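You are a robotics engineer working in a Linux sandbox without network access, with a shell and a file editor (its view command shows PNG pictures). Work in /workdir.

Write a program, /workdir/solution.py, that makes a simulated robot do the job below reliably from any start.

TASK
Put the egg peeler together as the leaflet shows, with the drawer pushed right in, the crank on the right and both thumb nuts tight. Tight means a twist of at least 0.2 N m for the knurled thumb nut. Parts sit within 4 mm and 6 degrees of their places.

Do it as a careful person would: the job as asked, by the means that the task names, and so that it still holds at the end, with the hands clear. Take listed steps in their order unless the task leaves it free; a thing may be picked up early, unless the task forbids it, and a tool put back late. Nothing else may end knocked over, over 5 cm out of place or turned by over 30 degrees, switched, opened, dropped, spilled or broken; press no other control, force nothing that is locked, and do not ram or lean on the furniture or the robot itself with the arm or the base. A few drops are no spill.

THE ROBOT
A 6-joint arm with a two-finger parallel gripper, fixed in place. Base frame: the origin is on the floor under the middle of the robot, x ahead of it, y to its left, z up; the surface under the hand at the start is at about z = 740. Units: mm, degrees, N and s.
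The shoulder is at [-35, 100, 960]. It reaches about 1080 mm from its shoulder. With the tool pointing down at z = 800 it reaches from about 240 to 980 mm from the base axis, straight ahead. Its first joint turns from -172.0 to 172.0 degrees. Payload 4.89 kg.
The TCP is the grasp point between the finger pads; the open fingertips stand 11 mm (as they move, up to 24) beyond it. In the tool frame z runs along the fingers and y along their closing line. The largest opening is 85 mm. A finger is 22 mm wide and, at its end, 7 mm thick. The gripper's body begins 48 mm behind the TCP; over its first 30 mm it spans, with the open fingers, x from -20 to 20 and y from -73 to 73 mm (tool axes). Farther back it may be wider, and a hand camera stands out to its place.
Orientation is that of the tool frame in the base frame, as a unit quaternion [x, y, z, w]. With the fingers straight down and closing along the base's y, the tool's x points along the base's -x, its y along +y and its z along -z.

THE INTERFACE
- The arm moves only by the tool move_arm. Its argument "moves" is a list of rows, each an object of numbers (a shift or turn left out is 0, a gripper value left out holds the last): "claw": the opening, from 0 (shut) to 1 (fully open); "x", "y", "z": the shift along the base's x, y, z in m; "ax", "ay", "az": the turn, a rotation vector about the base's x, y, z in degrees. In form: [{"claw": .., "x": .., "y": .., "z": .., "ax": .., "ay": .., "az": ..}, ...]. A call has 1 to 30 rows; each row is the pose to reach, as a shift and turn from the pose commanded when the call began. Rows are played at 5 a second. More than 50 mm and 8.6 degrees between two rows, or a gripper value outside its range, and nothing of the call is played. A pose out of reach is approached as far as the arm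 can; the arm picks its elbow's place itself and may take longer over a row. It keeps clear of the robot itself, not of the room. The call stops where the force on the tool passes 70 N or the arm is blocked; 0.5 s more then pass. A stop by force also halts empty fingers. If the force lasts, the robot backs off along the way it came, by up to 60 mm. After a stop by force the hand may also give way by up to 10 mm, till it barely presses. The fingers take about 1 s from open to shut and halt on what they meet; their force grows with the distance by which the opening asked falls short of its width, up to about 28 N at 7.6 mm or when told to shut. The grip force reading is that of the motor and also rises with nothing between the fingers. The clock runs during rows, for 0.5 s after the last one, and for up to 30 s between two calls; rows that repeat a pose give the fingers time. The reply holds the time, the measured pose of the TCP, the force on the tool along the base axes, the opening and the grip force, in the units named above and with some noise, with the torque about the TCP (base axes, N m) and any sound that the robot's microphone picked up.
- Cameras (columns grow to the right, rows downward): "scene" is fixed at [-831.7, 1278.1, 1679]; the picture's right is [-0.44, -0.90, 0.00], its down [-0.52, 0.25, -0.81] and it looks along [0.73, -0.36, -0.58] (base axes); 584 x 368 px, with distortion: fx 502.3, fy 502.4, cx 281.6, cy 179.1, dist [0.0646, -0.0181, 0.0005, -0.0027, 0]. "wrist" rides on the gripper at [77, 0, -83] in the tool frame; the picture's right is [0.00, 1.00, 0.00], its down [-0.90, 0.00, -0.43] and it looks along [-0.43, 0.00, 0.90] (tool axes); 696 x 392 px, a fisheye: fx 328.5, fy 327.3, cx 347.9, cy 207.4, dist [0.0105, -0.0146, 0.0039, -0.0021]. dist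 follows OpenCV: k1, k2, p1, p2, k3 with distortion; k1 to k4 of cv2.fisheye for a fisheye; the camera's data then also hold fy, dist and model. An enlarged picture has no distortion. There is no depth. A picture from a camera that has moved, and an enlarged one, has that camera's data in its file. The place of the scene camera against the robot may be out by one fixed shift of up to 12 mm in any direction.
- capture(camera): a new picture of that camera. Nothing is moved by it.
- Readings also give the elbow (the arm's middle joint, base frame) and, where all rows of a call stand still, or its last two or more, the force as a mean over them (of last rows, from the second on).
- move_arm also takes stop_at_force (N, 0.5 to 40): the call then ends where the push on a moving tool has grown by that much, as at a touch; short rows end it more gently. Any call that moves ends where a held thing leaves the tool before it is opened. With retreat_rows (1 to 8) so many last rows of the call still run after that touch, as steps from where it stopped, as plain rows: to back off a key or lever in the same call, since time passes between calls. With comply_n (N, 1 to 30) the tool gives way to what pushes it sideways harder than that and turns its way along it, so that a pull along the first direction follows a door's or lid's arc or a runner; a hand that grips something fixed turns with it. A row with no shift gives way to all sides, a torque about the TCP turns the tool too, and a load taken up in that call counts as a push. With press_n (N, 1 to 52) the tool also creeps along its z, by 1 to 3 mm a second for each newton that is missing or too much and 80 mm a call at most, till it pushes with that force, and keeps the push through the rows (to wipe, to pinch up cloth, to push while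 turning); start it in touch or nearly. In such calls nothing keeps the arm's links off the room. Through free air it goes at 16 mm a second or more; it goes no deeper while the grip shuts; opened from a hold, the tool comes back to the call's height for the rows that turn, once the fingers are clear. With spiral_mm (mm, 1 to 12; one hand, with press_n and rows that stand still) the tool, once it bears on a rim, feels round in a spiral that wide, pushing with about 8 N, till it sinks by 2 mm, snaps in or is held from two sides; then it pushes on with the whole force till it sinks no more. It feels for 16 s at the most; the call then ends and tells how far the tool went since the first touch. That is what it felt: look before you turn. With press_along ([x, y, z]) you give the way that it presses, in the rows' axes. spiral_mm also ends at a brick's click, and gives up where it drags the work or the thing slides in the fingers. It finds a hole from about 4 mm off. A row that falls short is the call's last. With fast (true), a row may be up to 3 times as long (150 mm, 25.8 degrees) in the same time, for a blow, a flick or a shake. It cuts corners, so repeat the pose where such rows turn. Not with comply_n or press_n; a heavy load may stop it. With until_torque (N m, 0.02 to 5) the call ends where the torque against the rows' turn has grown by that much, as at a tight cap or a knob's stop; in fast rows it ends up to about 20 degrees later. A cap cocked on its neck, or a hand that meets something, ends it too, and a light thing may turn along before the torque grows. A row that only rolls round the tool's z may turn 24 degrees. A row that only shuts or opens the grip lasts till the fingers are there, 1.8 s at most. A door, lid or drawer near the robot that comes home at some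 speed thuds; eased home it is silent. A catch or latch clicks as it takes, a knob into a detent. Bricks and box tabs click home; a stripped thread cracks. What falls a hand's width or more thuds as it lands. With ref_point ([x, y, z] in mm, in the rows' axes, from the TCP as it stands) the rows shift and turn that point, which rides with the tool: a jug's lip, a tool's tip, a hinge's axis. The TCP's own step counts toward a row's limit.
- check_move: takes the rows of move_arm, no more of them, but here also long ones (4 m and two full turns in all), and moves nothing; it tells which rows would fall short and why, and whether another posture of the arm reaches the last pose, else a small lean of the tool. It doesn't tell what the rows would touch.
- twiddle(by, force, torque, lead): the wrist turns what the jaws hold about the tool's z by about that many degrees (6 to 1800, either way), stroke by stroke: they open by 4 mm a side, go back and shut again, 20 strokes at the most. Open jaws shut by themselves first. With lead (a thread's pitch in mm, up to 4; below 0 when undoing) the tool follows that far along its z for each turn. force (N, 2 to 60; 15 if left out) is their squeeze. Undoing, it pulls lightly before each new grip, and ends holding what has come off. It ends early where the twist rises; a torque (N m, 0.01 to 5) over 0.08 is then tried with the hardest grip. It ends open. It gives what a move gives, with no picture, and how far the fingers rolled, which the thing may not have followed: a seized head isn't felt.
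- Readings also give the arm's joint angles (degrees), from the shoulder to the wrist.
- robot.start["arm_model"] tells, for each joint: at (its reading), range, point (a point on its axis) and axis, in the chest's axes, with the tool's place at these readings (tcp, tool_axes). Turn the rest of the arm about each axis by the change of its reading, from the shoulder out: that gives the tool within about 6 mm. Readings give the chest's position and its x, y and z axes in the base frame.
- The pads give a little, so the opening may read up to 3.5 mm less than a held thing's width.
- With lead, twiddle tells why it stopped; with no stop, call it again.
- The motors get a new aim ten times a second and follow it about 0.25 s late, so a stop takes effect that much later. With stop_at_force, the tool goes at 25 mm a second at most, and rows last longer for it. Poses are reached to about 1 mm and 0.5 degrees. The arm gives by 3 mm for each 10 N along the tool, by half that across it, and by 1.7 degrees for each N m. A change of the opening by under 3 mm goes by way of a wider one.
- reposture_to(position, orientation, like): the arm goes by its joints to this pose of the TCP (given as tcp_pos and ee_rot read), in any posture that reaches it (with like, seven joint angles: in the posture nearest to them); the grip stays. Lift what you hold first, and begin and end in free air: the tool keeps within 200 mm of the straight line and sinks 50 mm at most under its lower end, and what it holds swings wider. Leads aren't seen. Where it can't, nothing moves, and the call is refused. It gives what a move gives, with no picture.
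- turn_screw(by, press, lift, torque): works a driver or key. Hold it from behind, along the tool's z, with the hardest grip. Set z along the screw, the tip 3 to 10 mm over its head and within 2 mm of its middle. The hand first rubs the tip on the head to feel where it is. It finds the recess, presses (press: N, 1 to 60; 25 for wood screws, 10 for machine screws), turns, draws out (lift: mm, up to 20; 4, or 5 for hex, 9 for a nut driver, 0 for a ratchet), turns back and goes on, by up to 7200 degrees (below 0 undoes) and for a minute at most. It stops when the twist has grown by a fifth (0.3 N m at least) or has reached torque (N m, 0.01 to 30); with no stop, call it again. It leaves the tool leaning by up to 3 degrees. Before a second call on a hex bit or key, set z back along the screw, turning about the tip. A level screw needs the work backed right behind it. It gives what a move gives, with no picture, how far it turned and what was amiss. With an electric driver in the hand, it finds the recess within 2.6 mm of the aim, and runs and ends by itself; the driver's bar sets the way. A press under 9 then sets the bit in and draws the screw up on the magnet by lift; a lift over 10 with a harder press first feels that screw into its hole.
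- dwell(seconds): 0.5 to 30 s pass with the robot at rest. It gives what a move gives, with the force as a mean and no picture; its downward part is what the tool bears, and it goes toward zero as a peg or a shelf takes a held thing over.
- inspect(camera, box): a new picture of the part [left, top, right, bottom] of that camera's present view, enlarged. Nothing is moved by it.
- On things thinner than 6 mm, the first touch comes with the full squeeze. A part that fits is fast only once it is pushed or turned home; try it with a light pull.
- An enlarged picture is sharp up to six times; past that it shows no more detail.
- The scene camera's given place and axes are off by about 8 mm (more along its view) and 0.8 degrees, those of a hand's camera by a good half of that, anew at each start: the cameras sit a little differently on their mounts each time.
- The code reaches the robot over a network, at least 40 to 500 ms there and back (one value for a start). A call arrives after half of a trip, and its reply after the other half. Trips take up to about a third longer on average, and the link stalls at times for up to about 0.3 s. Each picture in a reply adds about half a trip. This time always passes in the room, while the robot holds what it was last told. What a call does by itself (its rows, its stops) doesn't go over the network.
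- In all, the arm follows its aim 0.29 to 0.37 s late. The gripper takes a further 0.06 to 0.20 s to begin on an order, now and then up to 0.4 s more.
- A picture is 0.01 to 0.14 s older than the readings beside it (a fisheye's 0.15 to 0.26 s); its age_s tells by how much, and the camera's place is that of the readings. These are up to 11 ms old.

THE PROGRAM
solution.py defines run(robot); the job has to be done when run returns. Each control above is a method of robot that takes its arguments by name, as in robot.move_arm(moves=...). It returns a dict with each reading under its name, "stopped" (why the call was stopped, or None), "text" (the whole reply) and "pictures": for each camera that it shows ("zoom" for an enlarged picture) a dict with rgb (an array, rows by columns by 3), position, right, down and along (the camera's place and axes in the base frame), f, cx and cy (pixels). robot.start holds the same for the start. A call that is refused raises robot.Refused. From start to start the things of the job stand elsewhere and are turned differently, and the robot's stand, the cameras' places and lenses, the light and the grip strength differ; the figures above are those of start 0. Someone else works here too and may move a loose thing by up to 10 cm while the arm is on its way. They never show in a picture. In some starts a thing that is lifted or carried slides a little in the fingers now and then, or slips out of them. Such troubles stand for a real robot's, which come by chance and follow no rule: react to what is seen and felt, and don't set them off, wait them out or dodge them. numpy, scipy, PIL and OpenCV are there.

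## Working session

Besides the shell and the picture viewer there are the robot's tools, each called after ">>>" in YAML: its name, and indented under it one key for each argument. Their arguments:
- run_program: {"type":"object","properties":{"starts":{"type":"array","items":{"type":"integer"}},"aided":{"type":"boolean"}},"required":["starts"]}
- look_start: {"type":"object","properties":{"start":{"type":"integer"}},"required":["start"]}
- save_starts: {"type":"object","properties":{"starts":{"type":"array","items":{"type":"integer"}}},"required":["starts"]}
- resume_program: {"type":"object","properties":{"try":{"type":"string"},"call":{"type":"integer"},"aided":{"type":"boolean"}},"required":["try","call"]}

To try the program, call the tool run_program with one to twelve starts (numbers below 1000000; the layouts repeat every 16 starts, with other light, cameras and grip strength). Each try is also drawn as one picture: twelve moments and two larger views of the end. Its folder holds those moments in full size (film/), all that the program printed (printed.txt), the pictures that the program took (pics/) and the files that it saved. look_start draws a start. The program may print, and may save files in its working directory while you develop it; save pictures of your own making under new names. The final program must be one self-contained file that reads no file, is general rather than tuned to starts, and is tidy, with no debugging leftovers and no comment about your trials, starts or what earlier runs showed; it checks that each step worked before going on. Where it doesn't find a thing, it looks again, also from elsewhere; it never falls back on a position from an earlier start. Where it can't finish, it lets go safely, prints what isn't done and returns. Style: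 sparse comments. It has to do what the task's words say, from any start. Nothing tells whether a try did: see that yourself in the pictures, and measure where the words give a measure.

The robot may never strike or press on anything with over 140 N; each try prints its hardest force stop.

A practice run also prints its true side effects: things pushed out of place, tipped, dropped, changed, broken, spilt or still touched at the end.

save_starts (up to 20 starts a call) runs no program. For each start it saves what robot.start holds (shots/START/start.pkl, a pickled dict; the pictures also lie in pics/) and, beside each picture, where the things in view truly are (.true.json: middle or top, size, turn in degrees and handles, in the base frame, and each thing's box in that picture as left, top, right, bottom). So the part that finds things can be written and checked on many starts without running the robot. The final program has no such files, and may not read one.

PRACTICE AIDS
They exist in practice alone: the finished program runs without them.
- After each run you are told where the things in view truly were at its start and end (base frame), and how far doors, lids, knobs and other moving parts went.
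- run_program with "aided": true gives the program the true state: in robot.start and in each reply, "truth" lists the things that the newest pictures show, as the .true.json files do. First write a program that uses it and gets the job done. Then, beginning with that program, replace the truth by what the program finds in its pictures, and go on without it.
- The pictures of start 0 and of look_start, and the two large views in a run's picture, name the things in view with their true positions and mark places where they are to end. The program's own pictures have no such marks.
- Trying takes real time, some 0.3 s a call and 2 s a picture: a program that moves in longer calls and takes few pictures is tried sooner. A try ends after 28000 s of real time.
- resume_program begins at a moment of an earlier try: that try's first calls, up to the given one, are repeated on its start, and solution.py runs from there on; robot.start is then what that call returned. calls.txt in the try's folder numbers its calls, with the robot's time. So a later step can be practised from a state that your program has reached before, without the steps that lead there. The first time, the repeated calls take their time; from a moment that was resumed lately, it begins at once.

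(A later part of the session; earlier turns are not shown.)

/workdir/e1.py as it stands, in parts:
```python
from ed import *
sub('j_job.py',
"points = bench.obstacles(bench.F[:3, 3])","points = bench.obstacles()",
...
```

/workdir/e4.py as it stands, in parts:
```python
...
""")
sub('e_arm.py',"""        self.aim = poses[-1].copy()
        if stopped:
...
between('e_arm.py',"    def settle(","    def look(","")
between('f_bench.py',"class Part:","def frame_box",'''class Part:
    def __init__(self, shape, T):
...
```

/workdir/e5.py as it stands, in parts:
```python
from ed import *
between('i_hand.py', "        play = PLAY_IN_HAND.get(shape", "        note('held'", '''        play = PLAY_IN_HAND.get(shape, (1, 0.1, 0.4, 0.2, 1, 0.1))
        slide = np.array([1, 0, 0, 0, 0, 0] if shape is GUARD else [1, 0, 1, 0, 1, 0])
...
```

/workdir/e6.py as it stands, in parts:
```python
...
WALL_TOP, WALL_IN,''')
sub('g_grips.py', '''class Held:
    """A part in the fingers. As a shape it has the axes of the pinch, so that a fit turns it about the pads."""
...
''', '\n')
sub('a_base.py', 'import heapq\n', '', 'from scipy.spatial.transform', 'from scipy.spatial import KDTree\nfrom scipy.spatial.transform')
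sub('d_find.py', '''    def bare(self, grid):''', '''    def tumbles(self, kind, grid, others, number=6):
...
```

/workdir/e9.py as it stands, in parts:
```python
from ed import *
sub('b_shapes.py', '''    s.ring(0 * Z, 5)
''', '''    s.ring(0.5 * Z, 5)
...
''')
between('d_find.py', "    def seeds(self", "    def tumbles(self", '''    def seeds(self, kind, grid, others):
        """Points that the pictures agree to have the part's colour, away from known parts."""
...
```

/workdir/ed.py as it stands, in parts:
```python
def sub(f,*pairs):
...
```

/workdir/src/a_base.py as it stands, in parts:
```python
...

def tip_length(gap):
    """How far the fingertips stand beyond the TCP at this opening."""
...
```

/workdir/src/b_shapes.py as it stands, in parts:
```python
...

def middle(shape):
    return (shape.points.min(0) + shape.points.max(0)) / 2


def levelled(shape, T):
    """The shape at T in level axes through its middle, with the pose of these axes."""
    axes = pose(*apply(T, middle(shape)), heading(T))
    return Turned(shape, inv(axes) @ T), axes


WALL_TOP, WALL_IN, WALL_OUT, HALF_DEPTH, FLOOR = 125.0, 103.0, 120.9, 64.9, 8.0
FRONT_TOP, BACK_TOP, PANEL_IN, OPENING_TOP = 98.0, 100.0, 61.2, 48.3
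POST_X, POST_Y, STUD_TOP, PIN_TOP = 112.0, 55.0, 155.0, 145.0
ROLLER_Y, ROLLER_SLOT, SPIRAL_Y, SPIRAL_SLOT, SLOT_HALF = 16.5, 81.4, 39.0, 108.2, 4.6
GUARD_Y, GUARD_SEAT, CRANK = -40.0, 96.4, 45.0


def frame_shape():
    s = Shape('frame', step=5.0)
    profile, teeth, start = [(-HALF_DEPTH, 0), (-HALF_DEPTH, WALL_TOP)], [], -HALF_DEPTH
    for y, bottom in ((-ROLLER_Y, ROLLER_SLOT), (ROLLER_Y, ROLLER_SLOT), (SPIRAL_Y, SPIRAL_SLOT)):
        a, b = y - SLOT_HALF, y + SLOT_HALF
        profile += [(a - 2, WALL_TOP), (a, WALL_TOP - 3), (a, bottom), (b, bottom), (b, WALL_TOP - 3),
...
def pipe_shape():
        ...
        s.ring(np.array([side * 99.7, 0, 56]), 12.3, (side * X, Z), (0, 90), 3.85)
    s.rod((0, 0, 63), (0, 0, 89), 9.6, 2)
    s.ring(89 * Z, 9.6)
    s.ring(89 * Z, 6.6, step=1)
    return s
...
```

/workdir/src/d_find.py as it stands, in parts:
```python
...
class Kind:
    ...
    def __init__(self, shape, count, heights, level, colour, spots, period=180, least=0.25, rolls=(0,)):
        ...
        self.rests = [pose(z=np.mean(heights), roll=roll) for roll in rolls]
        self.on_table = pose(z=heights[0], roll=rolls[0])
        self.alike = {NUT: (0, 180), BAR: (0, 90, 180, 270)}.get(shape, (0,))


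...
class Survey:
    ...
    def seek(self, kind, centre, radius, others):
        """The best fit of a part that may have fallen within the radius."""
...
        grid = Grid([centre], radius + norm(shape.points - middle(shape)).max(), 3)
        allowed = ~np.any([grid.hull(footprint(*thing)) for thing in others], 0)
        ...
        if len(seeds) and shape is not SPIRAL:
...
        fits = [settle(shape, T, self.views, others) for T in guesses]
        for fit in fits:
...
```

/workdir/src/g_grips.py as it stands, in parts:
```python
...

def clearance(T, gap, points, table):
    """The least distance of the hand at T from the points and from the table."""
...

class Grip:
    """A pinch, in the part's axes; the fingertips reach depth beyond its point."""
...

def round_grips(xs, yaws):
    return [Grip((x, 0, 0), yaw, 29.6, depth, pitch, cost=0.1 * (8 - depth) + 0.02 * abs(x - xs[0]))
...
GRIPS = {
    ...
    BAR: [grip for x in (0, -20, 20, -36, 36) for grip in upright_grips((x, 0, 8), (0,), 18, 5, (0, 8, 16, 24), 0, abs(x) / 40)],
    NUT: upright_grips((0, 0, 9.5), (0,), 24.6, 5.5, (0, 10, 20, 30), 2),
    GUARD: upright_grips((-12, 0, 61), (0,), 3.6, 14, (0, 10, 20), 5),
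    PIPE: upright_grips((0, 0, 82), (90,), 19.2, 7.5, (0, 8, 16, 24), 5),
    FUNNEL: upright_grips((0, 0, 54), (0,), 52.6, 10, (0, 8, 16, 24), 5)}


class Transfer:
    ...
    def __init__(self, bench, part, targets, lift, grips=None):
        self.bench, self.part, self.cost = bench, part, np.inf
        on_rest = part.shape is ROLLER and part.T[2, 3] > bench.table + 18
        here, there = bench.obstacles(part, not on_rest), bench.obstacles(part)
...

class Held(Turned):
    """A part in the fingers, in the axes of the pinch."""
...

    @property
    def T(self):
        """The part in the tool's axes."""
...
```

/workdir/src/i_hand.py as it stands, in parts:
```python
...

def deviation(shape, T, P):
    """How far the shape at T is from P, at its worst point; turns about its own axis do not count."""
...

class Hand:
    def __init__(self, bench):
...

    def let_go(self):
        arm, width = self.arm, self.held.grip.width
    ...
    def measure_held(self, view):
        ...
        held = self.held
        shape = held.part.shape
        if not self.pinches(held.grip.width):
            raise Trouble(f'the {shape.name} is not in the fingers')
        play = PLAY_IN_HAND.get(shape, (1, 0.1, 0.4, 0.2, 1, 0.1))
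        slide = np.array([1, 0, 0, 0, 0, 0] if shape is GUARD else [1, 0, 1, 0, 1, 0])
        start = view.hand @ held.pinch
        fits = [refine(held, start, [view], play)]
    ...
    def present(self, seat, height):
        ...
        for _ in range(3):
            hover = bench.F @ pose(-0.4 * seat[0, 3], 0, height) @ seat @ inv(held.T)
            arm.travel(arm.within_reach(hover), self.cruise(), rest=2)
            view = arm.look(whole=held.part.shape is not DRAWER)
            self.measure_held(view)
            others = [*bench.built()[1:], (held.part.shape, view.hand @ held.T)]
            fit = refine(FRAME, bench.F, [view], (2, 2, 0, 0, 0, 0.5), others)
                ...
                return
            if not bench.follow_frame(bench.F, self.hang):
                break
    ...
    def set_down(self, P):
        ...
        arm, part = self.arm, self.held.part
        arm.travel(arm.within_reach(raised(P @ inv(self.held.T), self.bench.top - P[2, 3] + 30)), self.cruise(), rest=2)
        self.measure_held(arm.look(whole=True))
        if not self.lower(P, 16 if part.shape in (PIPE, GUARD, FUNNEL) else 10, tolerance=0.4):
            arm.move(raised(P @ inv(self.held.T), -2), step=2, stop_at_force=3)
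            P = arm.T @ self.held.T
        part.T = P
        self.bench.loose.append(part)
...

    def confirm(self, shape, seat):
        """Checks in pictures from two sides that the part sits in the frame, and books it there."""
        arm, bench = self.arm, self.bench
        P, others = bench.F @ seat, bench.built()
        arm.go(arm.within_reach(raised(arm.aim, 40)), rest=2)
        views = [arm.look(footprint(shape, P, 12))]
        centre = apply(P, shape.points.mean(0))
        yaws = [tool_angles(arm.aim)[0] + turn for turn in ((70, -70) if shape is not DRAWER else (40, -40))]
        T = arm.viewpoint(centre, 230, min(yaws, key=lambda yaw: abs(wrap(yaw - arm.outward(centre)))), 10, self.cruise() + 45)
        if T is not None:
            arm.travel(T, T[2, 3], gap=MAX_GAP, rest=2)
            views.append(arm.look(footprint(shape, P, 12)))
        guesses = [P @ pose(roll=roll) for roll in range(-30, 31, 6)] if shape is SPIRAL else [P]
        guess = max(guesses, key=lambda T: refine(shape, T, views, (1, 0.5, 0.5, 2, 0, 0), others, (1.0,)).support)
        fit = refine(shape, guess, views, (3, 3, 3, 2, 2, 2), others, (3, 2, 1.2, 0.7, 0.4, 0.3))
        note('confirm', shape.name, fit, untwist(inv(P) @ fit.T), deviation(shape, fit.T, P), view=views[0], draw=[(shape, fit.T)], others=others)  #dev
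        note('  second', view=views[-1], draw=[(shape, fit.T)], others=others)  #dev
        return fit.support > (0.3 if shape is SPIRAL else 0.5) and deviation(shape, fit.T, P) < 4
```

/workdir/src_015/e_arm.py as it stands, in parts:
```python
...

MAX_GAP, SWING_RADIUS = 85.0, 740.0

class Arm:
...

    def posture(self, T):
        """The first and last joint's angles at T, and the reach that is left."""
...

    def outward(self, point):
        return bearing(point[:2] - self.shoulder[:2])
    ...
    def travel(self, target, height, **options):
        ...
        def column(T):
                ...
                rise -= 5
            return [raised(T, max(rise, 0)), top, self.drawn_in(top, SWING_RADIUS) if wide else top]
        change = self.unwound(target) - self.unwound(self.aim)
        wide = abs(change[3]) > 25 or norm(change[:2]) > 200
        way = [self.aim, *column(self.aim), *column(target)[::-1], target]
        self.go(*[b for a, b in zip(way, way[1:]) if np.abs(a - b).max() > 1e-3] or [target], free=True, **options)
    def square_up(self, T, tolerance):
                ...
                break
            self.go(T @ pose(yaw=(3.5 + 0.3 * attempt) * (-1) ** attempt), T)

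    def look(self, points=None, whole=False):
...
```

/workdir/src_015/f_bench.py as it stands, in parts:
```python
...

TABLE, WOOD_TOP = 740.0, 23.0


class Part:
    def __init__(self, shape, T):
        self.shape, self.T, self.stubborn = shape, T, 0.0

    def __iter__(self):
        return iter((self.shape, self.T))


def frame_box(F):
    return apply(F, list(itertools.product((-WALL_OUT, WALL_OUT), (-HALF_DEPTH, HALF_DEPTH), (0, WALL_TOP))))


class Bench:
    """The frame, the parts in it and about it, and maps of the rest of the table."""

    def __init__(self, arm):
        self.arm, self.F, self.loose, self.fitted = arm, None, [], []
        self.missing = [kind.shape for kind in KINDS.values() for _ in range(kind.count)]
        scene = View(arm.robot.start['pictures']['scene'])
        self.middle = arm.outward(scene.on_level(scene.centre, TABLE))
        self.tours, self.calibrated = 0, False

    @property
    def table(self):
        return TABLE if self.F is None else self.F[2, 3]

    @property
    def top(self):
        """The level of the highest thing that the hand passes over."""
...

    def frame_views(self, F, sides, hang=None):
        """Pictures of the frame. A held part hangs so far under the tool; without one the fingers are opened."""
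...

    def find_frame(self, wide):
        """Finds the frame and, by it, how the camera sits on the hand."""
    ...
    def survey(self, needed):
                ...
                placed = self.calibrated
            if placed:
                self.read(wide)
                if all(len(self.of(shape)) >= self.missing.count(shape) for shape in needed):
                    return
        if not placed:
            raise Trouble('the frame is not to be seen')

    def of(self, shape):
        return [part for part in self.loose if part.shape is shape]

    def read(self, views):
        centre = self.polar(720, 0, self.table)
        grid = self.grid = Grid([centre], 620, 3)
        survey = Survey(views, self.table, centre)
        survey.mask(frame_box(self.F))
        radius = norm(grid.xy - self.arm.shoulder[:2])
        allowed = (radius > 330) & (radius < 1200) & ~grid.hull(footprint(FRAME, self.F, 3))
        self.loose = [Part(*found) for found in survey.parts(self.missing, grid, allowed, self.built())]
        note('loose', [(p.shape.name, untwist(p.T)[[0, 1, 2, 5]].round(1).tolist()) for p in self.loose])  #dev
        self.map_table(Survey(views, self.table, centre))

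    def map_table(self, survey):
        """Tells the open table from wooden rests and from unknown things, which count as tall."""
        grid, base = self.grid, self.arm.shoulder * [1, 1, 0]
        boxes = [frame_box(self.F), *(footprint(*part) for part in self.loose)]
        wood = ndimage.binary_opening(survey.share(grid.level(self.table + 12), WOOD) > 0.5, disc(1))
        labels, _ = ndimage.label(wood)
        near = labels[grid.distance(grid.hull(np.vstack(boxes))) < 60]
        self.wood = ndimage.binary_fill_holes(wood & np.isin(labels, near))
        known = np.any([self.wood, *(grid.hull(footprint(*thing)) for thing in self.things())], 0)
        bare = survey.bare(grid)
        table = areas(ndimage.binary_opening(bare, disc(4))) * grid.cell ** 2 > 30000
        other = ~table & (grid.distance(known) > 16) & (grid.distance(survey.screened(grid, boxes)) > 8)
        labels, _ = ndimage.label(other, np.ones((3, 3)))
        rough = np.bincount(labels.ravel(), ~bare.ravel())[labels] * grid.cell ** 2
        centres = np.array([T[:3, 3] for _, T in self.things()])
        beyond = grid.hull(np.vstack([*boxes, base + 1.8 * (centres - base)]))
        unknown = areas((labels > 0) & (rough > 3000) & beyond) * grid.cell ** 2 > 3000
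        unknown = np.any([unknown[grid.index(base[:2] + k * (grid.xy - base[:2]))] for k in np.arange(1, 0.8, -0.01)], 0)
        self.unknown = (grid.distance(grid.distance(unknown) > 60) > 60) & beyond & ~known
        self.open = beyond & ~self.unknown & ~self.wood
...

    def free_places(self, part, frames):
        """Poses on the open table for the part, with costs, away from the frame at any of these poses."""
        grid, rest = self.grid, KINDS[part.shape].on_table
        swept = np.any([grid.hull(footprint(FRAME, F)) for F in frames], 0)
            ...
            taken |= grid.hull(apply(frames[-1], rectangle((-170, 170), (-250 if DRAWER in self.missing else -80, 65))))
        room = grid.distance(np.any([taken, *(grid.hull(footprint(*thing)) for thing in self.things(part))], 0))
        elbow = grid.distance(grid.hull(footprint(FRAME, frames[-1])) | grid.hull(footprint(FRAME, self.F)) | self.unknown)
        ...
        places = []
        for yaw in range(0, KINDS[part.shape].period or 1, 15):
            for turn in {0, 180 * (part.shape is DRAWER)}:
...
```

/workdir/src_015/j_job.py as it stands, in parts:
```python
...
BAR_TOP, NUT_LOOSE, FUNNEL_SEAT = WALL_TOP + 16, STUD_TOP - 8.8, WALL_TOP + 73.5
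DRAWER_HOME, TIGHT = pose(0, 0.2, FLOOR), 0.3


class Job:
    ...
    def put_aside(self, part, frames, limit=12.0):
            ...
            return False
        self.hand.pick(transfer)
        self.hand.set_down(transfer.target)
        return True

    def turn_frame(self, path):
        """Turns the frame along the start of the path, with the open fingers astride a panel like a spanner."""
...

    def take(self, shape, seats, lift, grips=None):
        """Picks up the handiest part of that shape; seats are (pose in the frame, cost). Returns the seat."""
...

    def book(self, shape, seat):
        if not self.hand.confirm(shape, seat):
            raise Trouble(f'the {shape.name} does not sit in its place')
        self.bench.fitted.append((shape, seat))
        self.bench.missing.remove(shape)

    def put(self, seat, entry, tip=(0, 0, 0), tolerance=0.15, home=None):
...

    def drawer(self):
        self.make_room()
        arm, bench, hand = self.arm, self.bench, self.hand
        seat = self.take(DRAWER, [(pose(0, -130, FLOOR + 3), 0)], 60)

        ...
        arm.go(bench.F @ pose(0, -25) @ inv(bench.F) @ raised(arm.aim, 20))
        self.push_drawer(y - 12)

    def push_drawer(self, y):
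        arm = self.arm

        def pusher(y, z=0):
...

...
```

```bash
cd /workdir; cat > e10.py <<'EOF'
from ed import *
sub('b_shapes.py', '''def middle(shape):
    return (shape.points.min(0) + shape.points.max(0)) / 2


def levelled(shape, T):
    """The shape at T in level axes through its middle, with the pose of these axes."""
    axes = pose(*apply(T, middle(shape)), heading(T))
    return Turned(shape, inv(axes) @ T), axes


''', '')
open('src/b_shapes.py','a').write('''

def middle(shape):
    return (shape.points.min(0) + shape.points.max(0)) / 2 * (X if shape is SPIRAL else 1)


def rolled_over(shape, T, roll):
    return T @ pose(*middle(shape), roll=roll) @ pose(*-middle(shape))


def levelled(shape, T):
    """The shape at T in level axes through its middle, with the pose of these axes."""
    axes = pose(*apply(T, middle(shape)), heading(T))
    return Turned(shape, inv(axes) @ T), axes


def deviation(shape, T, P):
    """How far the shape at T is from P, with 1.5 degrees as 1 mm; turns about its own axis do not count."""
    axes = {ROLLER: [0], SPIRAL: [0], NUT: [2], FUNNEL: [2]}.get(shape, [0, 1, 2])
    turn = np.degrees(norm((T - P)[:3, axes].T).max())
    return max(norm(apply(T, middle(shape)) - apply(P, middle(shape))), turn / 1.5)
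''')

# ---- finding
sub('d_find.py', '''        self.on_table = pose(z=heights[0], roll=rolls[0])
        self.alike = {NUT: (0, 180), BAR: (0, 90, 180, 270)}.get(shape, (0,))
''', '''        self.on_table = pose(z=heights[0] * (shape in (ROLLER, SPIRAL)), roll=rolls[0])
''', '''        shape, about = kind.shape, pose(*middle(kind.shape))
''', '''        shape = kind.shape
''', '''            guesses += [T @ about @ pose(roll=roll) @ inv(about) for T in self.tumbles(kind, seeds) for roll in kind.alike]
''', '''            rolls = range(0, 360, {NUT: 180, BAR: 90}.get(shape, 360))
            guesses += [rolled_over(shape, T, roll) for T in self.tumbles(kind, seeds) for roll in rolls]
''')

# ---- arm
between('e_arm.py', "    def posture(self, T):", "    def outward(self", '''    def links(self, T):
        """The wrist's centre at T, the first joint's angle, and the directions of the wrist's two links."""
        centre = T[:3, 3] - self.length * T[:3, 2]
        w = centre - self.shoulder
        first = bearing(w) - np.degrees(np.arcsin(min(1.0, self.offset / norm(w[:2]))))
        side = direction(first + 90)
        return centre, first, side, unit(np.cross(side, T[:3, 2]))

    def posture(self, T):
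        """The first and last joint's angles at T, and the reach that is left."""
        centre, first, side, link = self.links(T)
        last = np.degrees(np.arctan2(np.cross(link, T[:3, 0]) @ T[:3, 2], link @ T[:3, 0]))
        return first, last, self.span - norm(centre - self.shoulder + self.wrist * link - self.offset * side)

    def wrist_balls(self, T):
        """The centres of balls that enclose the wrist and the end of the forearm."""
        centre, _, side, link = self.links(T)
        bend = centre + (self.wrist + 10) * link
        end = centre + self.wrist * link - (self.offset + 15) * side
        corners = [centre + 100 * T[:3, 2], centre - 20 * T[:3, 2], bend, end, end + 150 * unit(self.shoulder + 500 * Z - end)]
        return np.linspace(corners[:-1], corners[1:], 5).reshape(-1, 3)

    def reaches(self, T, spare=6.0, turn=170.0):
        (centre, _, side, _), (_, last, left) = self.links(T), self.posture(T)
        steady = abs(side @ T[:3, 2]) < 0.87 and T[2, 2] < 0.05 and abs(T[2, 0]) < 0.985
        near = min(norm(point[:2] - self.shoulder[:2]) for point in (centre, T[:3, 3]))
        return steady and left > spare and abs(last) < turn and near > 260

''')
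sub('e_arm.py', 'MAX_GAP, SWING_RADIUS = 85.0, 740.0', 'MAX_GAP, SWING_RADIUS, WRIST_RADIUS, STEEP = 85.0, 740.0, 43.0, 33.0',
'''            return [raised(T, max(rise, 0)), top, self.drawn_in(top, SWING_RADIUS) if wide else top]
        change = self.unwound(target) - self.unwound(self.aim)
        wide = abs(change[3]) > 25 or norm(change[:2]) > 200
''', '''            swing = self.drawn_in(upright(top) if lean(T) > STEEP else top, SWING_RADIUS)
            return [raised(T, max(rise, 0)), top, swing if wide else top]
        change = self.unwound(target) - self.unwound(self.aim)
        wide = abs(change[3]) > 25 or norm(change[:2]) > 200 or norm(change[4:]) > 50
''', '''            self.go(T @ pose(yaw=(3.5 + 0.3 * attempt) * (-1) ** attempt), T)
''', '''            self.go(tool(T[:3, 3], *tool_angles(T) + (3.5 + 0.3 * attempt) * (-1) ** attempt * X), T)
''')
sub('a_base.py', '''def tip_length(gap):''', '''def upright(T):
    return tool(T[:3, 3], tool_angles(T)[0])


def tip_length(gap):''')

# ---- bench
sub('f_bench.py', '''class Part:
    def __init__(self, shape, T):
        self.shape, self.T, self.stubborn = shape, T, 0.0

    def __iter__(self):
        return iter((self.shape, self.T))
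''', '''class Part:
    """A loose part. A fallen one may lie any way up; bumps are where the fingers met something on the way to it."""

    def __init__(self, shape, T, fallen=False):
        self.shape, self.T, self.fallen, self.stubborn, self.bumps = shape, T, fallen, 0.0, np.zeros((0, 4))

    def __iter__(self):
        return iter((self.shape, self.T))

    @property
    def centre(self):
        return apply(self.T, middle(self.shape))

    def matches(self, other):
        return self.shape is other.shape and norm(self.centre - other.centre) < 10

    def found_at(self, T, table):
        """Takes the pose, of those that look alike, which is nearest to a plain rest or to the last one."""
        shape, kind = self.shape, KINDS[self.shape]
        if shape is ROLLER:
            T = pose(*T[:3, 3], heading(T), -np.degrees(np.arcsin(T[2, 0])))
        if shape is GUARD:
            T = min(T, rolled_over(shape, T, 180), key=lambda T: norm((T - self.T)[:2, 3]) - 200 * T[2, 2])
        height = min(np.add([kind.on_table[2, 3], *kind.heights], table), key=lambda z: abs(z - T[2, 3]))
        rest = pose(*apply(T, middle(shape))[:2], height, heading(T)) @ pose(*-middle(shape)[:2])
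        self.fallen = norm(apply(rest, shape.points) - apply(T, shape.points)).max() > 3
        self.T = T if self.fallen else rest
''', "self.arm, self.F, self.loose, self.fitted = arm, None, [], []", "self.arm, self.F, self.loose, self.fitted, self.astray = arm, None, [], [], []")
between('f_bench.py', "    def frame_views(self", "    def find_frame(self", '''    def views(self, centre, points, sides, hang=None):
        """Pictures of the points. A held part hangs so far under the tool; without one the fingers are opened."""
        arm, views = self.arm, []
        floor = max(TABLE + 230, self.top + 36 + (hang or 24) if self.calibrated else 0)
        for turn, pitch, distance in sides:
            T = arm.viewpoint(centre, distance, arm.outward(centre) + turn, pitch, floor)
            if T is not None:
                arm.travel(T, floor + 20, gap=None if hang else MAX_GAP, rest=2)
                views.append(arm.look(points))
        return views

    def frame_views(self, F, sides, hang=None):
        return self.views(apply(F, 90 * Z), footprint(FRAME, F, 15 * self.calibrated), sides, hang)

''')
between('f_bench.py', "            if placed:\n                self.read(wide)", "    def map_table(self", '''            if placed:
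                self.read(wide)
                if not any(map(self.lost, needed)):
                    return
        if not placed:
            raise Trouble('the frame is not to be seen')

    def of(self, shape):
        return [part for part in self.loose if part.shape is shape]

    def lost(self, shape):
        return len(self.of(shape)) < self.missing.count(shape)

    def read(self, views):
        centre, before = self.polar(720, 0, self.table), self.loose
        grid = self.grid = Grid([centre], 620, 3)
        survey = Survey(views, self.table, centre)
        survey.mask(frame_box(self.F))
        radius = norm(grid.xy - self.arm.shoulder[:2])
        allowed = (radius > 330) & (radius < 1200) & ~grid.hull(footprint(FRAME, self.F, 3))
        self.loose = [Part(*found) for found in survey.parts(self.missing, grid, allowed, self.built())]
        note('loose', [(p.shape.name, untwist(p.T)[[0, 1, 2, 5]].round(1).tolist()) for p in self.loose])  #dev
        self.astray += [part for part in before if part.fallen or self.lost(part.shape) and not any(map(part.matches, self.loose))]
        known = [part for part in before if part not in self.astray]
        for part in list(self.astray):
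            if self.seek(part, known, views) or not self.lost(part.shape):
                self.astray.remove(part)
                known.append(part)
        self.map_table(Survey(views, self.table, centre))

    def seek(self, part, known, views):
        """Looks for a part that may have fallen: in the wide pictures, and then closely from several sides."""
        shape, kind, last = part.shape, KINDS[part.shape], np.r_[part.centre[:2], self.table]
        kept = [other for other in self.loose if other.shape is not shape or any(map(other.matches, known))]
        others, places = [*self.built(), *kept], [(last, 130)]
        views = sorted(views[-20:], key=lambda view: norm(view.on_level(0.8 * view.centre, self.table) - last))[:5]
        fit = Survey(views, self.table, last).seek(kind, last, 250, others)
        note('seek wide', shape.name, fit, fit.merit, apply(fit.T, middle(shape)), lean(fit.T))  #dev
        if fit.merit > 0.06:
            places.insert(0, (apply(fit.T, middle(shape)), 30))
        for centre, radius in places:
            size = radius + norm(shape.points - middle(shape)).max()
            sides = [(turn, pitch, 200 + size / 2) for turn, pitch in ((-100, 12), (0, -25), (0, 18), (100, 12))]
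            views = self.views(centre, centre + rectangle((-size, size), (-size, size)), sides)
            if len(views) > 1:
                fit = Survey(views, self.table, centre).seek(kind, centre, radius, others)
                note('seek close', shape.name, fit, fit.merit, apply(fit.T, middle(shape)), lean(fit.T), view=views[0], draw=[(shape, fit.T)])  #dev
                for view in views[1:]: note('  also', view=view, draw=[(shape, fit.T)])  #dev
                if fit.merit > 0.13:
                    part.found_at(fit.T, self.table)
                    self.loose = [*kept, part]
                    return True
        return False

''')
between('f_bench.py', "        grid, rest = self.grid, KINDS[part.shape].on_table", "        room = grid.distance(", '''        grid, kind, rest = self.grid, KINDS[part.shape], KINDS[part.shape].on_table
        if not kind.period and part.T[2, 2] < -0.5:
            # What stands on its head is righted in two quarter turns.
            rest = pose(z=part.shape.radii.max(), pitch=90) @ pose(*-middle(part.shape))
        swept = np.any([grid.hull(footprint(FRAME, F)) for F in frames], 0)
        taken = swept | ~self.open | (norm(grid.xy - self.arm.shoulder[:2]) > 960)
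        if part.shape is not DRAWER:
            taken |= grid.hull(apply(frames[-1], rectangle((-170, 170), (-250 if DRAWER in self.missing else -80, 65))))
        for other in self.loose:
            if other.fallen and other is not part:
                taken |= grid.hull(footprint(*other, 50)) | grid.hull(apply(self.F, rectangle((-230, 230), (-480, 0))))
''')
sub('f_bench.py', "for yaw in range(0, KINDS[part.shape].period or 1, 15):", "for yaw in range(0, kind.period, 15) if kind.period else range(0, 360, 45 if part.fallen else 360):")

# ---- grips
between('g_grips.py', "def clearance(T", "class Grip:", '''def lowest(T, gap):
    """The level of the hand's lowest corner."""
    x0, x1, _, y1, front = hand_boxes(gap).T
    return T[2, 3] + (np.minimum(T[2, 0] * x0, T[2, 0] * x1) - abs(T[2, 1]) * y1 + T[2, 2] * front).min()


def clearance(T, gap, points, table):
    """The least distance of the hand at T from the points and from the table."""
    x0, x1, y0, y1, front = hand_boxes(gap).T
    points = points[norm(points[:, :2] - T[:2, 3] + 80 * T[:2, 2]) < 170]
    x, y, z = ((points[:, :3] - T[:3, 3]) @ T[:3, :3]).T[..., None].astype(np.float32)
    gaps = np.array([np.maximum(x0 - x, x - x1), np.maximum(y0 - abs(y), abs(y) - y1), z - front])
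    distance = np.sqrt((gaps.clip(0) ** 2).sum(0)) + gaps.max(0).clip(None, 0) - points[:, 3:]
    return min(distance.min(initial=np.inf), lowest(T, gap) - table + 1)


def wrist_clearance(balls, points, table):
    """The same for the wrist, with each point taken as the top of a column."""
    apart = (balls[:, None] - points[:, :3]).clip([-np.inf, -np.inf, 0])
    return min((norm(apart) - points[:, 3]).min(), balls[:, 2].min() - table) - WRIST_RADIUS


''')
sub('g_grips.py', '''def round_grips(xs, yaws):''', '''def steep_grips(yaw, width, *rows):
    """Grips for a part that has fallen over, each given as pitch, height and depth."""
    return [Grip((0, 0, z), yaw, width, depth, sign * pitch, cost=0.5 + abs(pitch % 90 - 45) / 60)
            for pitch, z, depth in rows for sign in (-1, 1)]


def flat_grips():
    """Across the whole height of a guard that lies on its face."""
    return [Grip((x, 0, 37.5), yaw, 75, depth, roll=roll, cost=0.5 + abs(x) / 60 + (6 - depth) / 8)
            for x in (0, -25, 25, -50, 50) for depth in (2, 6) for yaw in (0, 180) for roll in (-90, 90)]


def round_grips(xs, yaws):''',
"    NUT: upright_grips((0, 0, 9.5), (0,), 24.6, 5.5, (0, 10, 20, 30), 2),", "    NUT: upright_grips((0, 0, 9.5), (0,), 24.6, 5.5, (0, 10, 20, 30), 2) + steep_grips(0, 24.6, (45, 12.3, 4.8), (135, 2.4, 4.8)),",
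"    GUARD: upright_grips((-12, 0, 61), (0,), 3.6, 14, (0, 10, 20), 5),", "    GUARD: upright_grips((-12, 0, 61), (0,), 3.6, 14, (0, 10, 20), 5) + flat_grips(),",
"    PIPE: upright_grips((0, 0, 82), (90,), 19.2, 7.5, (0, 8, 16, 24), 5),", """    PIPE: upright_grips((0, 0, 82), (90,), 19.2, 7.5, (0, 8, 16, 24), 5)
    + steep_grips(90, 19.2, (35, 80, 4), (45, 77, 1), (60, 85.5, 3.5), (75, 85, 6)),""",
"    FUNNEL: upright_grips((0, 0, 54), (0,), 52.6, 10, (0, 8, 16, 24), 5)}", """    FUNNEL: upright_grips((0, 0, 54), (0,), 52.6, 10, (0, 8, 16, 24), 5)
    + steep_grips(0, 52.6, *((pitch, 52, 10) for pitch in (34, 45, 60, 75, 135)))}""")
between('g_grips.py', "        on_rest = part.shape is ROLLER", "class Held(", '''        on_rest = part.fallen or part.shape is ROLLER and part.T[2, 3] > bench.table + 18
        here, there = np.vstack([bench.obstacles(part, not on_rest), part.bumps]), bench.obstacles(part)
        sources = [(part.T @ symmetry, 20.0 * bench.covered(part)) for symmetry in SYMMETRIES[part.shape][:1]]
        sources = [(part.T @ symmetry, sources[0][1]) for symmetry in SYMMETRIES[part.shape]]
        floor = bench.table + STAND_TOP * (part.fallen and bench.wood[bench.grid.index(part.centre)])
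        for grip in sorted(grips or GRIPS[part.shape], key=lambda grip: grip.cost + 0.03 * abs(grip.pitch)):
            limit = self.cost - grip.cost
            first, source = self.best(sources, grip, PICK_PLAY, here, floor, 40, limit)
            second, target = self.best(targets, grip, RELEASE_PLAY, there, bench.table, lift, limit - first)
            if first + second < limit:
                self.cost, self.grip, self.source, self.target = grip.cost + first + second, grip, source, target

    def best(self, options, grip, play, points, floor, lift, limit):
        arm, best = self.bench.arm, (np.inf, None)
        for P, cost in options:
            T = P @ grip.T
            back, cost = T @ pose(z=-65), cost + 0.03 * lean(T)
            if cost < min(limit, best[0]) and all(arm.reaches(t, 8, 166) for t in (T, raised(T, lift), back)):
                room = clearance(T, grip.width + play, points, floor)
                if lean(T) > STEEP:
                    balls = np.vstack([arm.wrist_balls(T), arm.wrist_balls(back)])
                    room = min(room, wrist_clearance(balls, points, self.bench.table) - 4)
                cost += 0.3 * max(0.0, 4 - room) ** 2 + 0.02 * max(0.0, 15 - room) + abs(arm.posture(T)[1]) / 1000
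                best = min(best, (cost, P), key=lambda option: option[0])
        return best


''')
sub('g_grips.py', '''        sources = [(part.T @ symmetry, 20.0 * bench.covered(part)) for symmetry in SYMMETRIES[part.shape][:1]]
        sources = [(part.T @ symmetry, sources[0][1]) for symmetry in SYMMETRIES[part.shape]]
''', '''        covered = part.fallen and bench.covered(part)
        sources = [(part.T @ symmetry, 20.0 * covered) for symmetry in SYMMETRIES[part.shape]]
''')
sub('f_bench.py', 'TABLE, WOOD_TOP = 740.0, 23.0', 'TABLE, WOOD_TOP, STAND_TOP = 740.0, 23.0, 6.0', '''    def free_places(self''', '''    def covered(self, part):
        """Whether another loose part reaches over this one."""
        own = apply(part.T, part.shape.points)
        points = np.vstack([own[:0], *(apply(other.T, other.shape.points) for other in self.loose if other is not part)])
        return (self.grid.hull(own)[self.grid.index(points)] & (points[:, 2] > own[:, 2].max() + 5)).any()

    def free_places(self''')
EOF
python e10.py; cat > e11.py <<'EOF'
from ed import *
between('i_hand.py', "def deviation(shape", "class Hand:", "")
between('i_hand.py', "    @property\n    def hang", "    def let_go(self", '''    def hang(self, *targets):
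        """How far the hand, its wrist or what it holds reach under the tool: now, upright or at a target."""
        depths = [24.0]
        for T in (self.arm.aim, *targets):
            depths += [T[2, 3] - lowest(T, MAX_GAP), T[2, 3] - self.arm.wrist_balls(T)[:, 2].min() + WRIST_RADIUS]
            for t in (T, upright(T) if lean(T) > STEEP else T) if self.held else ():
                depths.append(T[2, 3] - footprint(self.held.shape, t @ self.held.T)[:, 2].min())
        return max(depths)

    def cruise(self, *targets):
        """The tool's level at which it passes over everything."""
        return self.bench.top + 22 + self.hang(*targets)

    def travel(self, target, **options):
        self.arm.travel(self.arm.within_reach(target), self.cruise(target), rest=2, **options)

    def nudge(self, shift, force):
        """Shifts the tool slowly along the frame's axes, till it meets that force."""
        self.arm.move(pose(*self.bench.F[:3, :3] @ shift) @ self.arm.aim, step=0.35, stop_at_force=force)

    def spot(self, part):
        """Measures the part in a close picture."""
        (shape, T), others = part, self.bench.things(part)
        view, turns = self.arm.look(footprint(shape, T, 15)), bool(KINDS[shape].period or lean(T) > 20)
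        level, axes = levelled(shape, T)
        guess = scan(level, axes, [view], (8, 8, 0, 0, 0, 4 * turns), (1, 1, 1, 1, 1, 0.5), others)
        fit = refine(level, guess, [view], (3, 3, 0, 3 * (shape is SPIRAL), 0, 2 * turns), others)
        note('spot', shape.name, fit, untwist(inv(axes) @ fit.T), view=view, draw=[(shape, fit.T @ level.local)])  #dev
        if fit.support < (0.35 if shape is SPIRAL else 0.42 if part.fallen else 0.55):
            raise Trouble(f'the {shape.name} is not where it was')
        part.T = fit.T @ level.local

    def pick(self, transfer):
        arm, part, grip = self.arm, transfer.part, transfer.grip
        symmetry = inv(part.T) @ transfer.source
        self.travel(transfer.source @ grip.T @ pose(z=-100), gap=grip.width + PICK_PLAY)
        self.spot(part)
        part.T = part.T @ symmetry
        goal = part.T @ grip.T
        arm.go(goal @ pose(z=-65), rest=0)
        stopped = arm.move(goal, step=5, stop_at_force=5)
        note('descend', stopped, untwist(inv(goal) @ arm.T), arm.force)  #dev
        if stopped:
            if (inv(goal) @ arm.T)[2, 3] < -3:
                tips = rectangle((-8, 8), (-arm.gap / 2 - 4, arm.gap / 2 + 4)) + tip_length(arm.gap) * Z
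                part.bumps = np.vstack([part.bumps, np.insert(apply(arm.T, tips), 3, 0, axis=1)])
                raise Trouble(f'the fingers met something above the {part.shape.name}')
            arm.go(arm.aim @ pose(z=-1.5))
        arm.grip(0)
        note('grip', arm.gap, grip.width, arm.reading['finger_force'], arm.force)  #dev
        if not self.pinches(grip.width):
            raise Trouble(f'the fingers missed the {part.shape.name}')
        self.held = Held(part, grip)
        self.held.pinch = twist(untwist(inv(arm.T) @ goal) * [1, 0, 1, 0, 1, 0]) @ self.held.pinch
        self.bench.loose.remove(part)
        bottom, top = arm.aim, raised(arm.aim, 30)
        if arm.move(top, step=5, stop_at_force=14, rest=3) and arm.move(top, step=2, stop_at_force=14, rest=3):
            arm.move(bottom, step=2, stop_at_force=20)
            self.bench.loose.append(part)
            self.let_go()
            raise Trouble(f'the {part.shape.name} does not come up')
        part.bumps = part.bumps[:0]
        note('lifted', arm.gap, arm.force, arm.torque)  #dev

''')
sub('i_hand.py', '''        shape = held.part.shape
        if not self.pinches''', '''        shape = held.shape
        if not self.pinches''',
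'''        slide = np.array([1, 0, 0, 0, 0, 0] if shape is GUARD else [1, 0, 1, 0, 1, 0])
''', '''        slide = np.array([1, 0, held.grip.width > 10, 0, held.grip.width > 10 and shape is not DRAWER, 0])
        if held.part.fallen:
            play = np.maximum(play, slide * [2, 0, 2, 0, 3, 0] + [0, 0, 0, 1.5, 0, 0])
''', '''            hover = bench.F @ pose(-0.4 * seat[0, 3], 0, height) @ seat @ inv(held.T)
            arm.travel(arm.within_reach(hover), self.cruise(), rest=2)
            view = arm.look(whole=held.part.shape is not DRAWER)
''', '''            self.travel(bench.F @ pose(-0.4 * seat[0, 3], 0, height) @ seat @ inv(held.T))
            view = arm.look(whole=held.shape is not DRAWER)
''', "(held.part.shape, view.hand @ held.T)]", "(held.shape, view.hand @ held.T)]", "bench.follow_frame(bench.F, self.hang)", "bench.follow_frame(bench.F, self.hang())",
'''        arm.travel(arm.within_reach(raised(P @ inv(self.held.T), self.bench.top - P[2, 3] + 30)), self.cruise(), rest=2)
''', '''        self.travel(raised(P @ inv(self.held.T), self.bench.top - P[2, 3] + 30))
''', '''            P = arm.T @ self.held.T
''', '''            P, part.fallen = arm.T @ self.held.T, True
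''')
between('i_hand.py', "    def confirm(self", None, '''    def confirm(self, shape, seat):
        """Checks in pictures from two sides that the part sits in the frame; returns its measured seat."""
        arm, bench = self.arm, self.bench
        P, others, views = bench.F @ seat, bench.built(), []
        centre, box = apply(P, shape.points.mean(0)), footprint(shape, P, 12)
        yaw, turn = tool_angles(arm.aim)[0], 40 if shape is DRAWER else 70
        if lean(arm.aim) < STEEP and norm(arm.aim[:3, 3] - centre) < 220:
            arm.go(arm.within_reach(raised(arm.aim, 40)), rest=2)
            views.append(arm.look(box))
        else:
            yaw = heading(bench.F) + 90 if shape is DRAWER else arm.outward(centre)
        for side in sorted((yaw + turn, yaw - turn), key=lambda side: abs(wrap(side - arm.outward(centre)))):
            T = arm.viewpoint(centre, 230, side, 10, bench.top + 91) if len(views) < 2 else None
            if T is not None:
                self.travel(T, gap=MAX_GAP)
                views.append(arm.look(box))
        guesses = [P @ pose(roll=roll) for roll in range(-30, 31, 6)] if shape is SPIRAL else [P]
        guess = max(guesses, key=lambda T: refine(shape, T, views, (1, 0.5, 0.5, 2, 0, 0), others, (1.0,)).support)
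        fit = refine(shape, guess, views, (3, 3, 3, 2, 2, 2), others, (3, 2, 1.2, 0.7, 0.4, 0.3))
        if fit.support < 0.7:
            other = settle(shape, guess, views, others)
            note('  settled', fit, other, untwist(inv(P) @ other.T))  #dev
            fit = other if other.support > fit.support + 0.12 else fit
        note('confirm', shape.name, fit, untwist(inv(P) @ fit.T), deviation(shape, fit.T, P), view=views[0], draw=[(shape, fit.T)], others=others)  #dev
        note('  second', view=views[-1], draw=[(shape, fit.T)], others=others)  #dev
        if fit.support < (0.3 if shape in (SPIRAL, DRAWER) else 0.45) or deviation(shape, fit.T, P) > 4:
            raise Trouble(f'the {shape.name} does not sit in its place')
        return inv(bench.F) @ fit.T
''')

sub('j_job.py', '''DRAWER_HOME, TIGHT = pose(0, 0.2, FLOOR), 0.3

''', '''BAR_PLAY, TIGHT, ATTEMPTS = 0.6, 0.3, 7


def on_its_way(shape, T, home):
    """Whether a part at T is at home, or only has to be pushed or screwed there."""
    if shape is DRAWER:
        home = pose(y=np.clip(T[1, 3], -115, 0)) @ home
    if shape is NUT:
        home = raised(home, np.clip(T[2, 3] - BAR_TOP, 0, 7))
    return min(deviation(shape, T @ symmetry, home) for symmetry in SYMMETRIES[shape]) < 4

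''', '''        self.hand.pick(transfer)
        self.hand.set_down(transfer.target)
        return True
''', '''        self.hand.pick(transfer)
        self.hand.set_down(transfer.target)
        part.fallen = lean(part.T) > 45 or part.T is not transfer.target
        return True
''')
between('j_job.py', "    def take(self", "    def drawer(self", '''    def ease(self, transfer, plan):
        """Moves the part to a handier place, or a part that is in its way; returns whether anything was moved."""
        bench, part = self.bench, transfer.part
        if part.fallen and part.shape in (DRAWER, NUT) and self.put_aside(part, [bench.F]):
            return True
        if transfer.cost < (8 if part.fallen else 4):
            return False
        loose, options = bench.loose, []
        for other in loose if part.fallen else ():
            if other.shape is not part.shape:
                bench.loose = [p for p in loose if p is not other]
                options.append((plan().cost, other))
        bench.loose = loose
        cost, other = min(options, key=lambda option: option[0], default=(np.inf, None))
        if cost < transfer.cost - 3 and self.put_aside(other, [bench.F]):
            return True
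        return part.shape in MOVING_COST and self.put_aside(part, [bench.F], min(transfer.cost - 2.5, 12))

    def take(self, shape, seats, lift, grips=None):
        """Picks up the handiest part of that shape; seats are (pose in the frame, cost). Returns the seat."""
        bench = self.bench
        targets = [(bench.F @ seat, cost) for seat, cost in seats]

        def plan():
            return min((Transfer(bench, part, targets, lift, grips) for part in bench.of(shape)), key=lambda t: t.cost)
        transfer = plan()
        for _ in range(3 if transfer.part.fallen else 1):
            if not self.ease(transfer, plan):
                break
            transfer = plan()
        if transfer.cost > (60 if transfer.part.fallen else 1000):
            raise Trouble(f'the {shape.name} is out of reach')
        note('take', shape.name, transfer.cost, tool_angles(transfer.source @ transfer.grip.T), tool_angles(transfer.target @ transfer.grip.T))  #dev
        self.hand.pick(transfer)
        return inv(bench.F) @ transfer.target

    def insert(self, seat, entry, tip=(0, 0, 0), tolerance=0.15):
        for _ in range(3):
            self.hand.present(seat, entry + 70)
            if self.hand.lower(self.bench.F @ seat, entry, tip, tolerance):
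                return
        raise Trouble(f'the {self.hand.held.shape.name} does not go in')

''')
sub('j_job.py', "    def drawer(self):", "    def drawer(self, home):", "seat = self.take(DRAWER, [(pose(0, -130, FLOOR + 3), 0)], 60)", "seat = self.take(DRAWER, [(pose(0, -130, 3) @ home, 0)], 60)",
'''        self.push_drawer(y - 12)

    def push_drawer(self, y):
        arm = self.arm
''', '''        return pose(0, y - 12, FLOOR)

    def push_drawer(self, left):
        arm, y = self.arm, left[1, 3]
''')
between('j_job.py', "        self.book(DRAWER, DRAWER_HOME)", None, '''
    def roller(self, home):
        seats = [(raised(home, dz) @ flip, 0.05 * dz) for dz in (0, 14, 17, 20, 23) for flip in FLIPS]
        seat = self.take(ROLLER, seats, 70)
        self.insert(seat, WALL_TOP + 3.8 - seat[2, 3])
        self.hand.let_go()
        return home

    def spiral(self, home):
        seat = self.take(SPIRAL, [(home @ pose(roll=roll), 0) for roll in range(-120, 121, 10)], 50)
        self.insert(seat, WALL_TOP - SPIRAL_SLOT)
        self.hand.let_go()
        return home

    def bar(self, home):
        """Both bars go against the same side of their posts, which keeps their holes as far apart as the pipe's legs."""
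        seat = self.take(BAR, [(pose(-BAR_PLAY) @ home @ flip, 0) for flip in FLIPS], 50)
        self.insert(seat, STUD_TOP - WALL_TOP, apply(inv(seat), seat[:3, 3] - POST_Y * Y), 0.2)
        self.hand.nudge(3.5 * X, 3)
        note('nudged', untwist(inv(self.bench.F) @ self.arm.T @ self.hand.held.T @ inv(seat))[:3], self.arm.force)  #dev
        self.hand.let_go()
        return home

    def nut(self, home):
        loose = raised(home, NUT_LOOSE - BAR_TOP)
        seat = self.take(NUT, [(loose @ turn, 0) for turn in ALL_ROUND], 30, GRIPS[NUT][:1])
        self.insert(seat, STUD_TOP - NUT_LOOSE, tolerance=1.0)
        self.hand.let_go()
        return loose

    def tighten(self, left):
        arm, bench, grip = self.arm, self.bench, GRIPS[NUT][0]
        level, gap = np.clip(left[2, 3], BAR_TOP, NUT_LOOSE), grip.width + RELEASE_PLAY
        nut = Part(NUT, bench.F @ pose(np.sign(left[0, 3]) * POST_X, -POST_Y, level))
        transfer = Transfer(bench, nut, [(nut.T @ turn, 0) for turn in ALL_ROUND], 30, [grip])
        if transfer.cost == np.inf:
            raise Trouble('the thumb nut is out of reach')
        start = transfer.target @ grip.T
        self.hand.travel(raised(start, 30), gap=gap)
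        if arm.move(start, step=4, stop_at_force=5):
            raise Trouble('the fingers met the thumb nut')
        for _ in range(6):
            reply = arm.call('twiddle', by=1800, torque=TIGHT, lead=1.0, force=20)
            arm.lose_aim()
            note('twiddle', untwist(inv(start) @ arm.T)[:3], lean(arm.T), reply['text'].split('chest axes')[1][50:])  #dev
            if reply['stopped']:
                break
            level = max(BAR_TOP, level - reply['fingers rolled'] / 400)
            arm.go(raised(start, level - (inv(bench.F) @ nut.T)[2, 3]), gap=gap, free=True)
        arm.grip(gap + RELEASE_PLAY)
        arm.go(arm.within_reach(raised(arm.aim, 50)), step=20)
        if 'torque asked for' not in (reply['stopped'] or ''):
            raise Trouble(f'the thumb nut is not tight: {reply["stopped"]}')

    def guard(self, home):
        """A guard held across its height is only started in its slots, tilted to keep the wrist off the table."""
        starts = [(raised(home, dz) @ pose(roll=-5), 0.1 * dz - 1.5) for dz in (18, 20, 22)]
        seat = self.take(GUARD, [(T @ flip, cost) for T, cost in [(home, 0), *starts] for flip in FLIPS], 80)
        self.insert(seat, WALL_TOP - seat[2, 3])
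        self.hand.let_go()
        return home

    def pipe(self, home):
        seat = self.take(PIPE, [(home @ flip, 0) for flip in FLIPS], 50)
        self.insert(seat, BAR_TOP - WALL_TOP, tolerance=0.12)
        short = (inv(self.bench.F @ home) @ self.arm.T @ self.hand.held.T)[2, 3]
        if short > 2:
            self.hand.nudge(-(short + 4) * Z, 15)
        self.hand.let_go()
        return home

    def funnel(self, home):
        """The pipe may lean in its holes; it is stood upright by the funnel."""
        off = apply(dict(self.bench.fitted)[PIPE], HUB_TOP * Z)[1]
        seat = self.take(FUNNEL, [(pose(y=off) @ home @ turn, 0) for turn in ALL_ROUND], 35)
        self.insert(seat, WALL_TOP + HUB_TOP - FUNNEL_SEAT, tolerance=1.0)
        if abs(off) > 1.5:
            self.hand.nudge(-off * Y, 4)
        self.hand.let_go()
        return home

    def withdraw(self):
        """Puts back what is held, or notes where it was lost, and takes the empty hand up."""
        arm, hand = self.arm, self.hand
        arm.lose_aim()
        if hand.held and hand.pinches(hand.held.grip.width):
            hand.set_down(hand.held.part.T)
        elif hand.held:
            self.bench.astray.append(Part(hand.held.shape, arm.T @ hand.held.T, True))
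            hand.held = None
        if arm.reading['finger_force'] > 5 and arm.gap > 1.5:
            arm.grip(arm.gap + RELEASE_PLAY)
        arm.move(arm.within_reach(arm.aim @ pose(z=-70)), step=15, stop_at_force=15)
        if lean(arm.aim) > STEEP:
            hand.travel(upright(raised(arm.aim, max(0.0, hand.cruise() - arm.aim[2, 3]))))

    def steps(self):
        """Each step's name, part, seat, and the ways to place the part and to finish."""
        return [('drawer', DRAWER, pose(0, 0.2, FLOOR), self.drawer, self.push_drawer),
                ('front roller', ROLLER, pose(0, -ROLLER_Y, ROLLER_SLOT + 3.8), self.roller),
                ('back roller', ROLLER, pose(0, ROLLER_Y, ROLLER_SLOT + 3.8), self.roller),
                ('feed spiral', SPIRAL, pose(0, SPIRAL_Y, SPIRAL_SLOT + 3.5, roll=90), self.spiral),
                ('left bar', BAR, pose(BAR_PLAY - POST_X, 0, WALL_TOP, 90), self.bar),
                ('right bar', BAR, pose(BAR_PLAY + POST_X, 0, WALL_TOP, 90), self.bar),
                ('left nut', NUT, pose(-POST_X, -POST_Y, BAR_TOP), self.nut, self.tighten),
                ('right nut', NUT, pose(POST_X, -POST_Y, BAR_TOP), self.nut, self.tighten),
                ('splash guard', GUARD, pose(0, GUARD_Y, GUARD_SEAT), self.guard),
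                ('spray pipe', PIPE, pose(BAR_PLAY, 0, WALL_TOP), self.pipe),
                ('funnel', FUNNEL, pose(BAR_PLAY, 0, FUNNEL_SEAT), self.funnel)]

    def persist(self, name, shape, home, place, finish=None):
        """Does a step; after any trouble it looks anew and goes on from what it finds. Returns whether it worked."""
        bench, left = self.bench, None
        for attempt in range(ATTEMPTS):
            try:
                if attempt:
                    self.withdraw()
                if not bench.calibrated:
                    bench.survey(set(bench.missing))
                elif attempt or not bench.of(shape):
                    bench.survey({shape})
                note('STEP', name)  #dev
                for part in bench.of(shape):
                    if on_its_way(shape, inv(bench.F) @ part.T, home):
                        bench.loose.remove(part)
                        left = inv(bench.F) @ part.T
                if left is None or not bench.lost(shape):
                    left = None
                    if not bench.of(shape):
                        print(f'{name}: the part is not to be seen')
                        return False
                    left = place(home)
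                if finish:
                    finish(left)
                seat = self.hand.confirm(shape, home)
                bench.book(shape, seat if shape is PIPE else home)
                return True
            except (Trouble, ValueError, cv2.error) as trouble:
                note('TROUBLE', trouble, '' if isinstance(trouble, Trouble) else traceback.format_exc())  #dev
                print(f'{name}: {trouble}')
                if left is not None and not any(part.shape is shape for part in bench.astray):
                    bench.astray.append(Part(shape, bench.F @ left, True))
        return False


def run(robot):
    job = Job(robot)
    steps = job.steps()
    while steps and job.persist(*steps[0]):
        steps.pop(0)
    for _ in range(3):
        try:
            job.withdraw()
            break
        except Trouble as trouble:
            print(trouble)
    print('Not done: ' + ', '.join(step[0] for step in steps) if steps else 'The egg peeler is put together.')
''')
sub('f_bench.py', '''    def read(self, views):''', '''    def book(self, shape, seat):
        self.fitted.append((shape, seat))
        self.missing.remove(shape)
        self.astray = [part for part in self.astray if self.lost(part.shape)]

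    def read(self, views):''')
sub('b_shapes.py', "GUARD_Y, GUARD_SEAT, CRANK = -40.0, 96.4, 45.0", "GUARD_Y, GUARD_SEAT, CRANK, HUB_TOP = -40.0, 96.4, 45.0, 89.0", '''    s.rod((0, 0, 63), (0, 0, 89), 9.6, 2)
    s.ring(89 * Z, 9.6)
    s.ring(89 * Z, 6.6, step=1)''', '''    s.rod((0, 0, 63), (0, 0, HUB_TOP), 9.6, 2)
    s.ring(HUB_TOP * Z, 9.6)
    s.ring(HUB_TOP * Z, 6.6, step=1)''')
EOF
python e11.py; sh mk.sh; python -m pyflakes solution.py 2>&1 | head; grep -n "\.hang\b\|\.cruise(" src/*.py; cat t7.py | head -40
```

```text
python3.13: No module named pyflakes
src/i_hand.py:28:        return self.bench.top + 22 + self.hang(*targets)
src/i_hand.py:31:        self.arm.travel(self.arm.within_reach(target), self.cruise(target), rest=2, **options)
src/i_hand.py:124:            if not bench.follow_frame(bench.F, self.hang()):
src/j_job.py:55:        arm.travel(raised(bench.F @ slack, 60), self.hand.cruise(), gap=MAX_GAP)
src/j_job.py:151:        arm.travel(pusher(y - 12, 60), self.hand.cruise(), gap=0)
src/j_job.py:257:            hand.travel(upright(raised(arm.aim, max(0.0, hand.cruise() - arm.aim[2, 3]))))
from dev import *
class R: pass
def bench_of(s):
    d=pickle.load(open(f'v/sv{s}.pkl','rb')); r=R(); r.start=pickle.load(open(f'shots/{s%16}/start.pkl','rb'))
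    arm=Arm(r); b=Bench(arm); b.F=d['F']; b.loose=[Part(SH[n],T) for n,T in d['parts']]; b.grid=Grid([d['mid']],620,3)
    log,_=load(f"runs/010_start{s}"); b.views=[xview(l,d['mount']) for l in log if l[0]=='survey']
    b.map_table(Survey(b.views,b.table,d['mid'])); b.truth=d['truth']; return b
def picture(b):
    G=b.grid; im=np.zeros((*G.size,3),np.uint8); im[b.open]=150; im[b.wood]=(200,120,40); im[b.unknown]=(90,0,90)
    b.P=lambda p:cv2.convexHull(np.rint((p[:,:2]-G.low)/3).astype(np.int32)[:,::-1].copy())
    for sh,T in b.loose: cv2.polylines(im,[b.P(footprint(sh,T))],True,(0,255,0))
    cv2.polylines(im,[b.P(footprint(FRAME,b.F))],True,(0,200,255))
    for t in b.truth:
        if 'leaf' in t['name']: cv2.polylines(im,[b.P(apply(pose(*t['centre'],t['yaw']),rectangle((-210,210),(-96,96))))],True,(255,0,0))
    return im
SS=[32,33,34,35,36,37,40,42,43,45,46,47]
```

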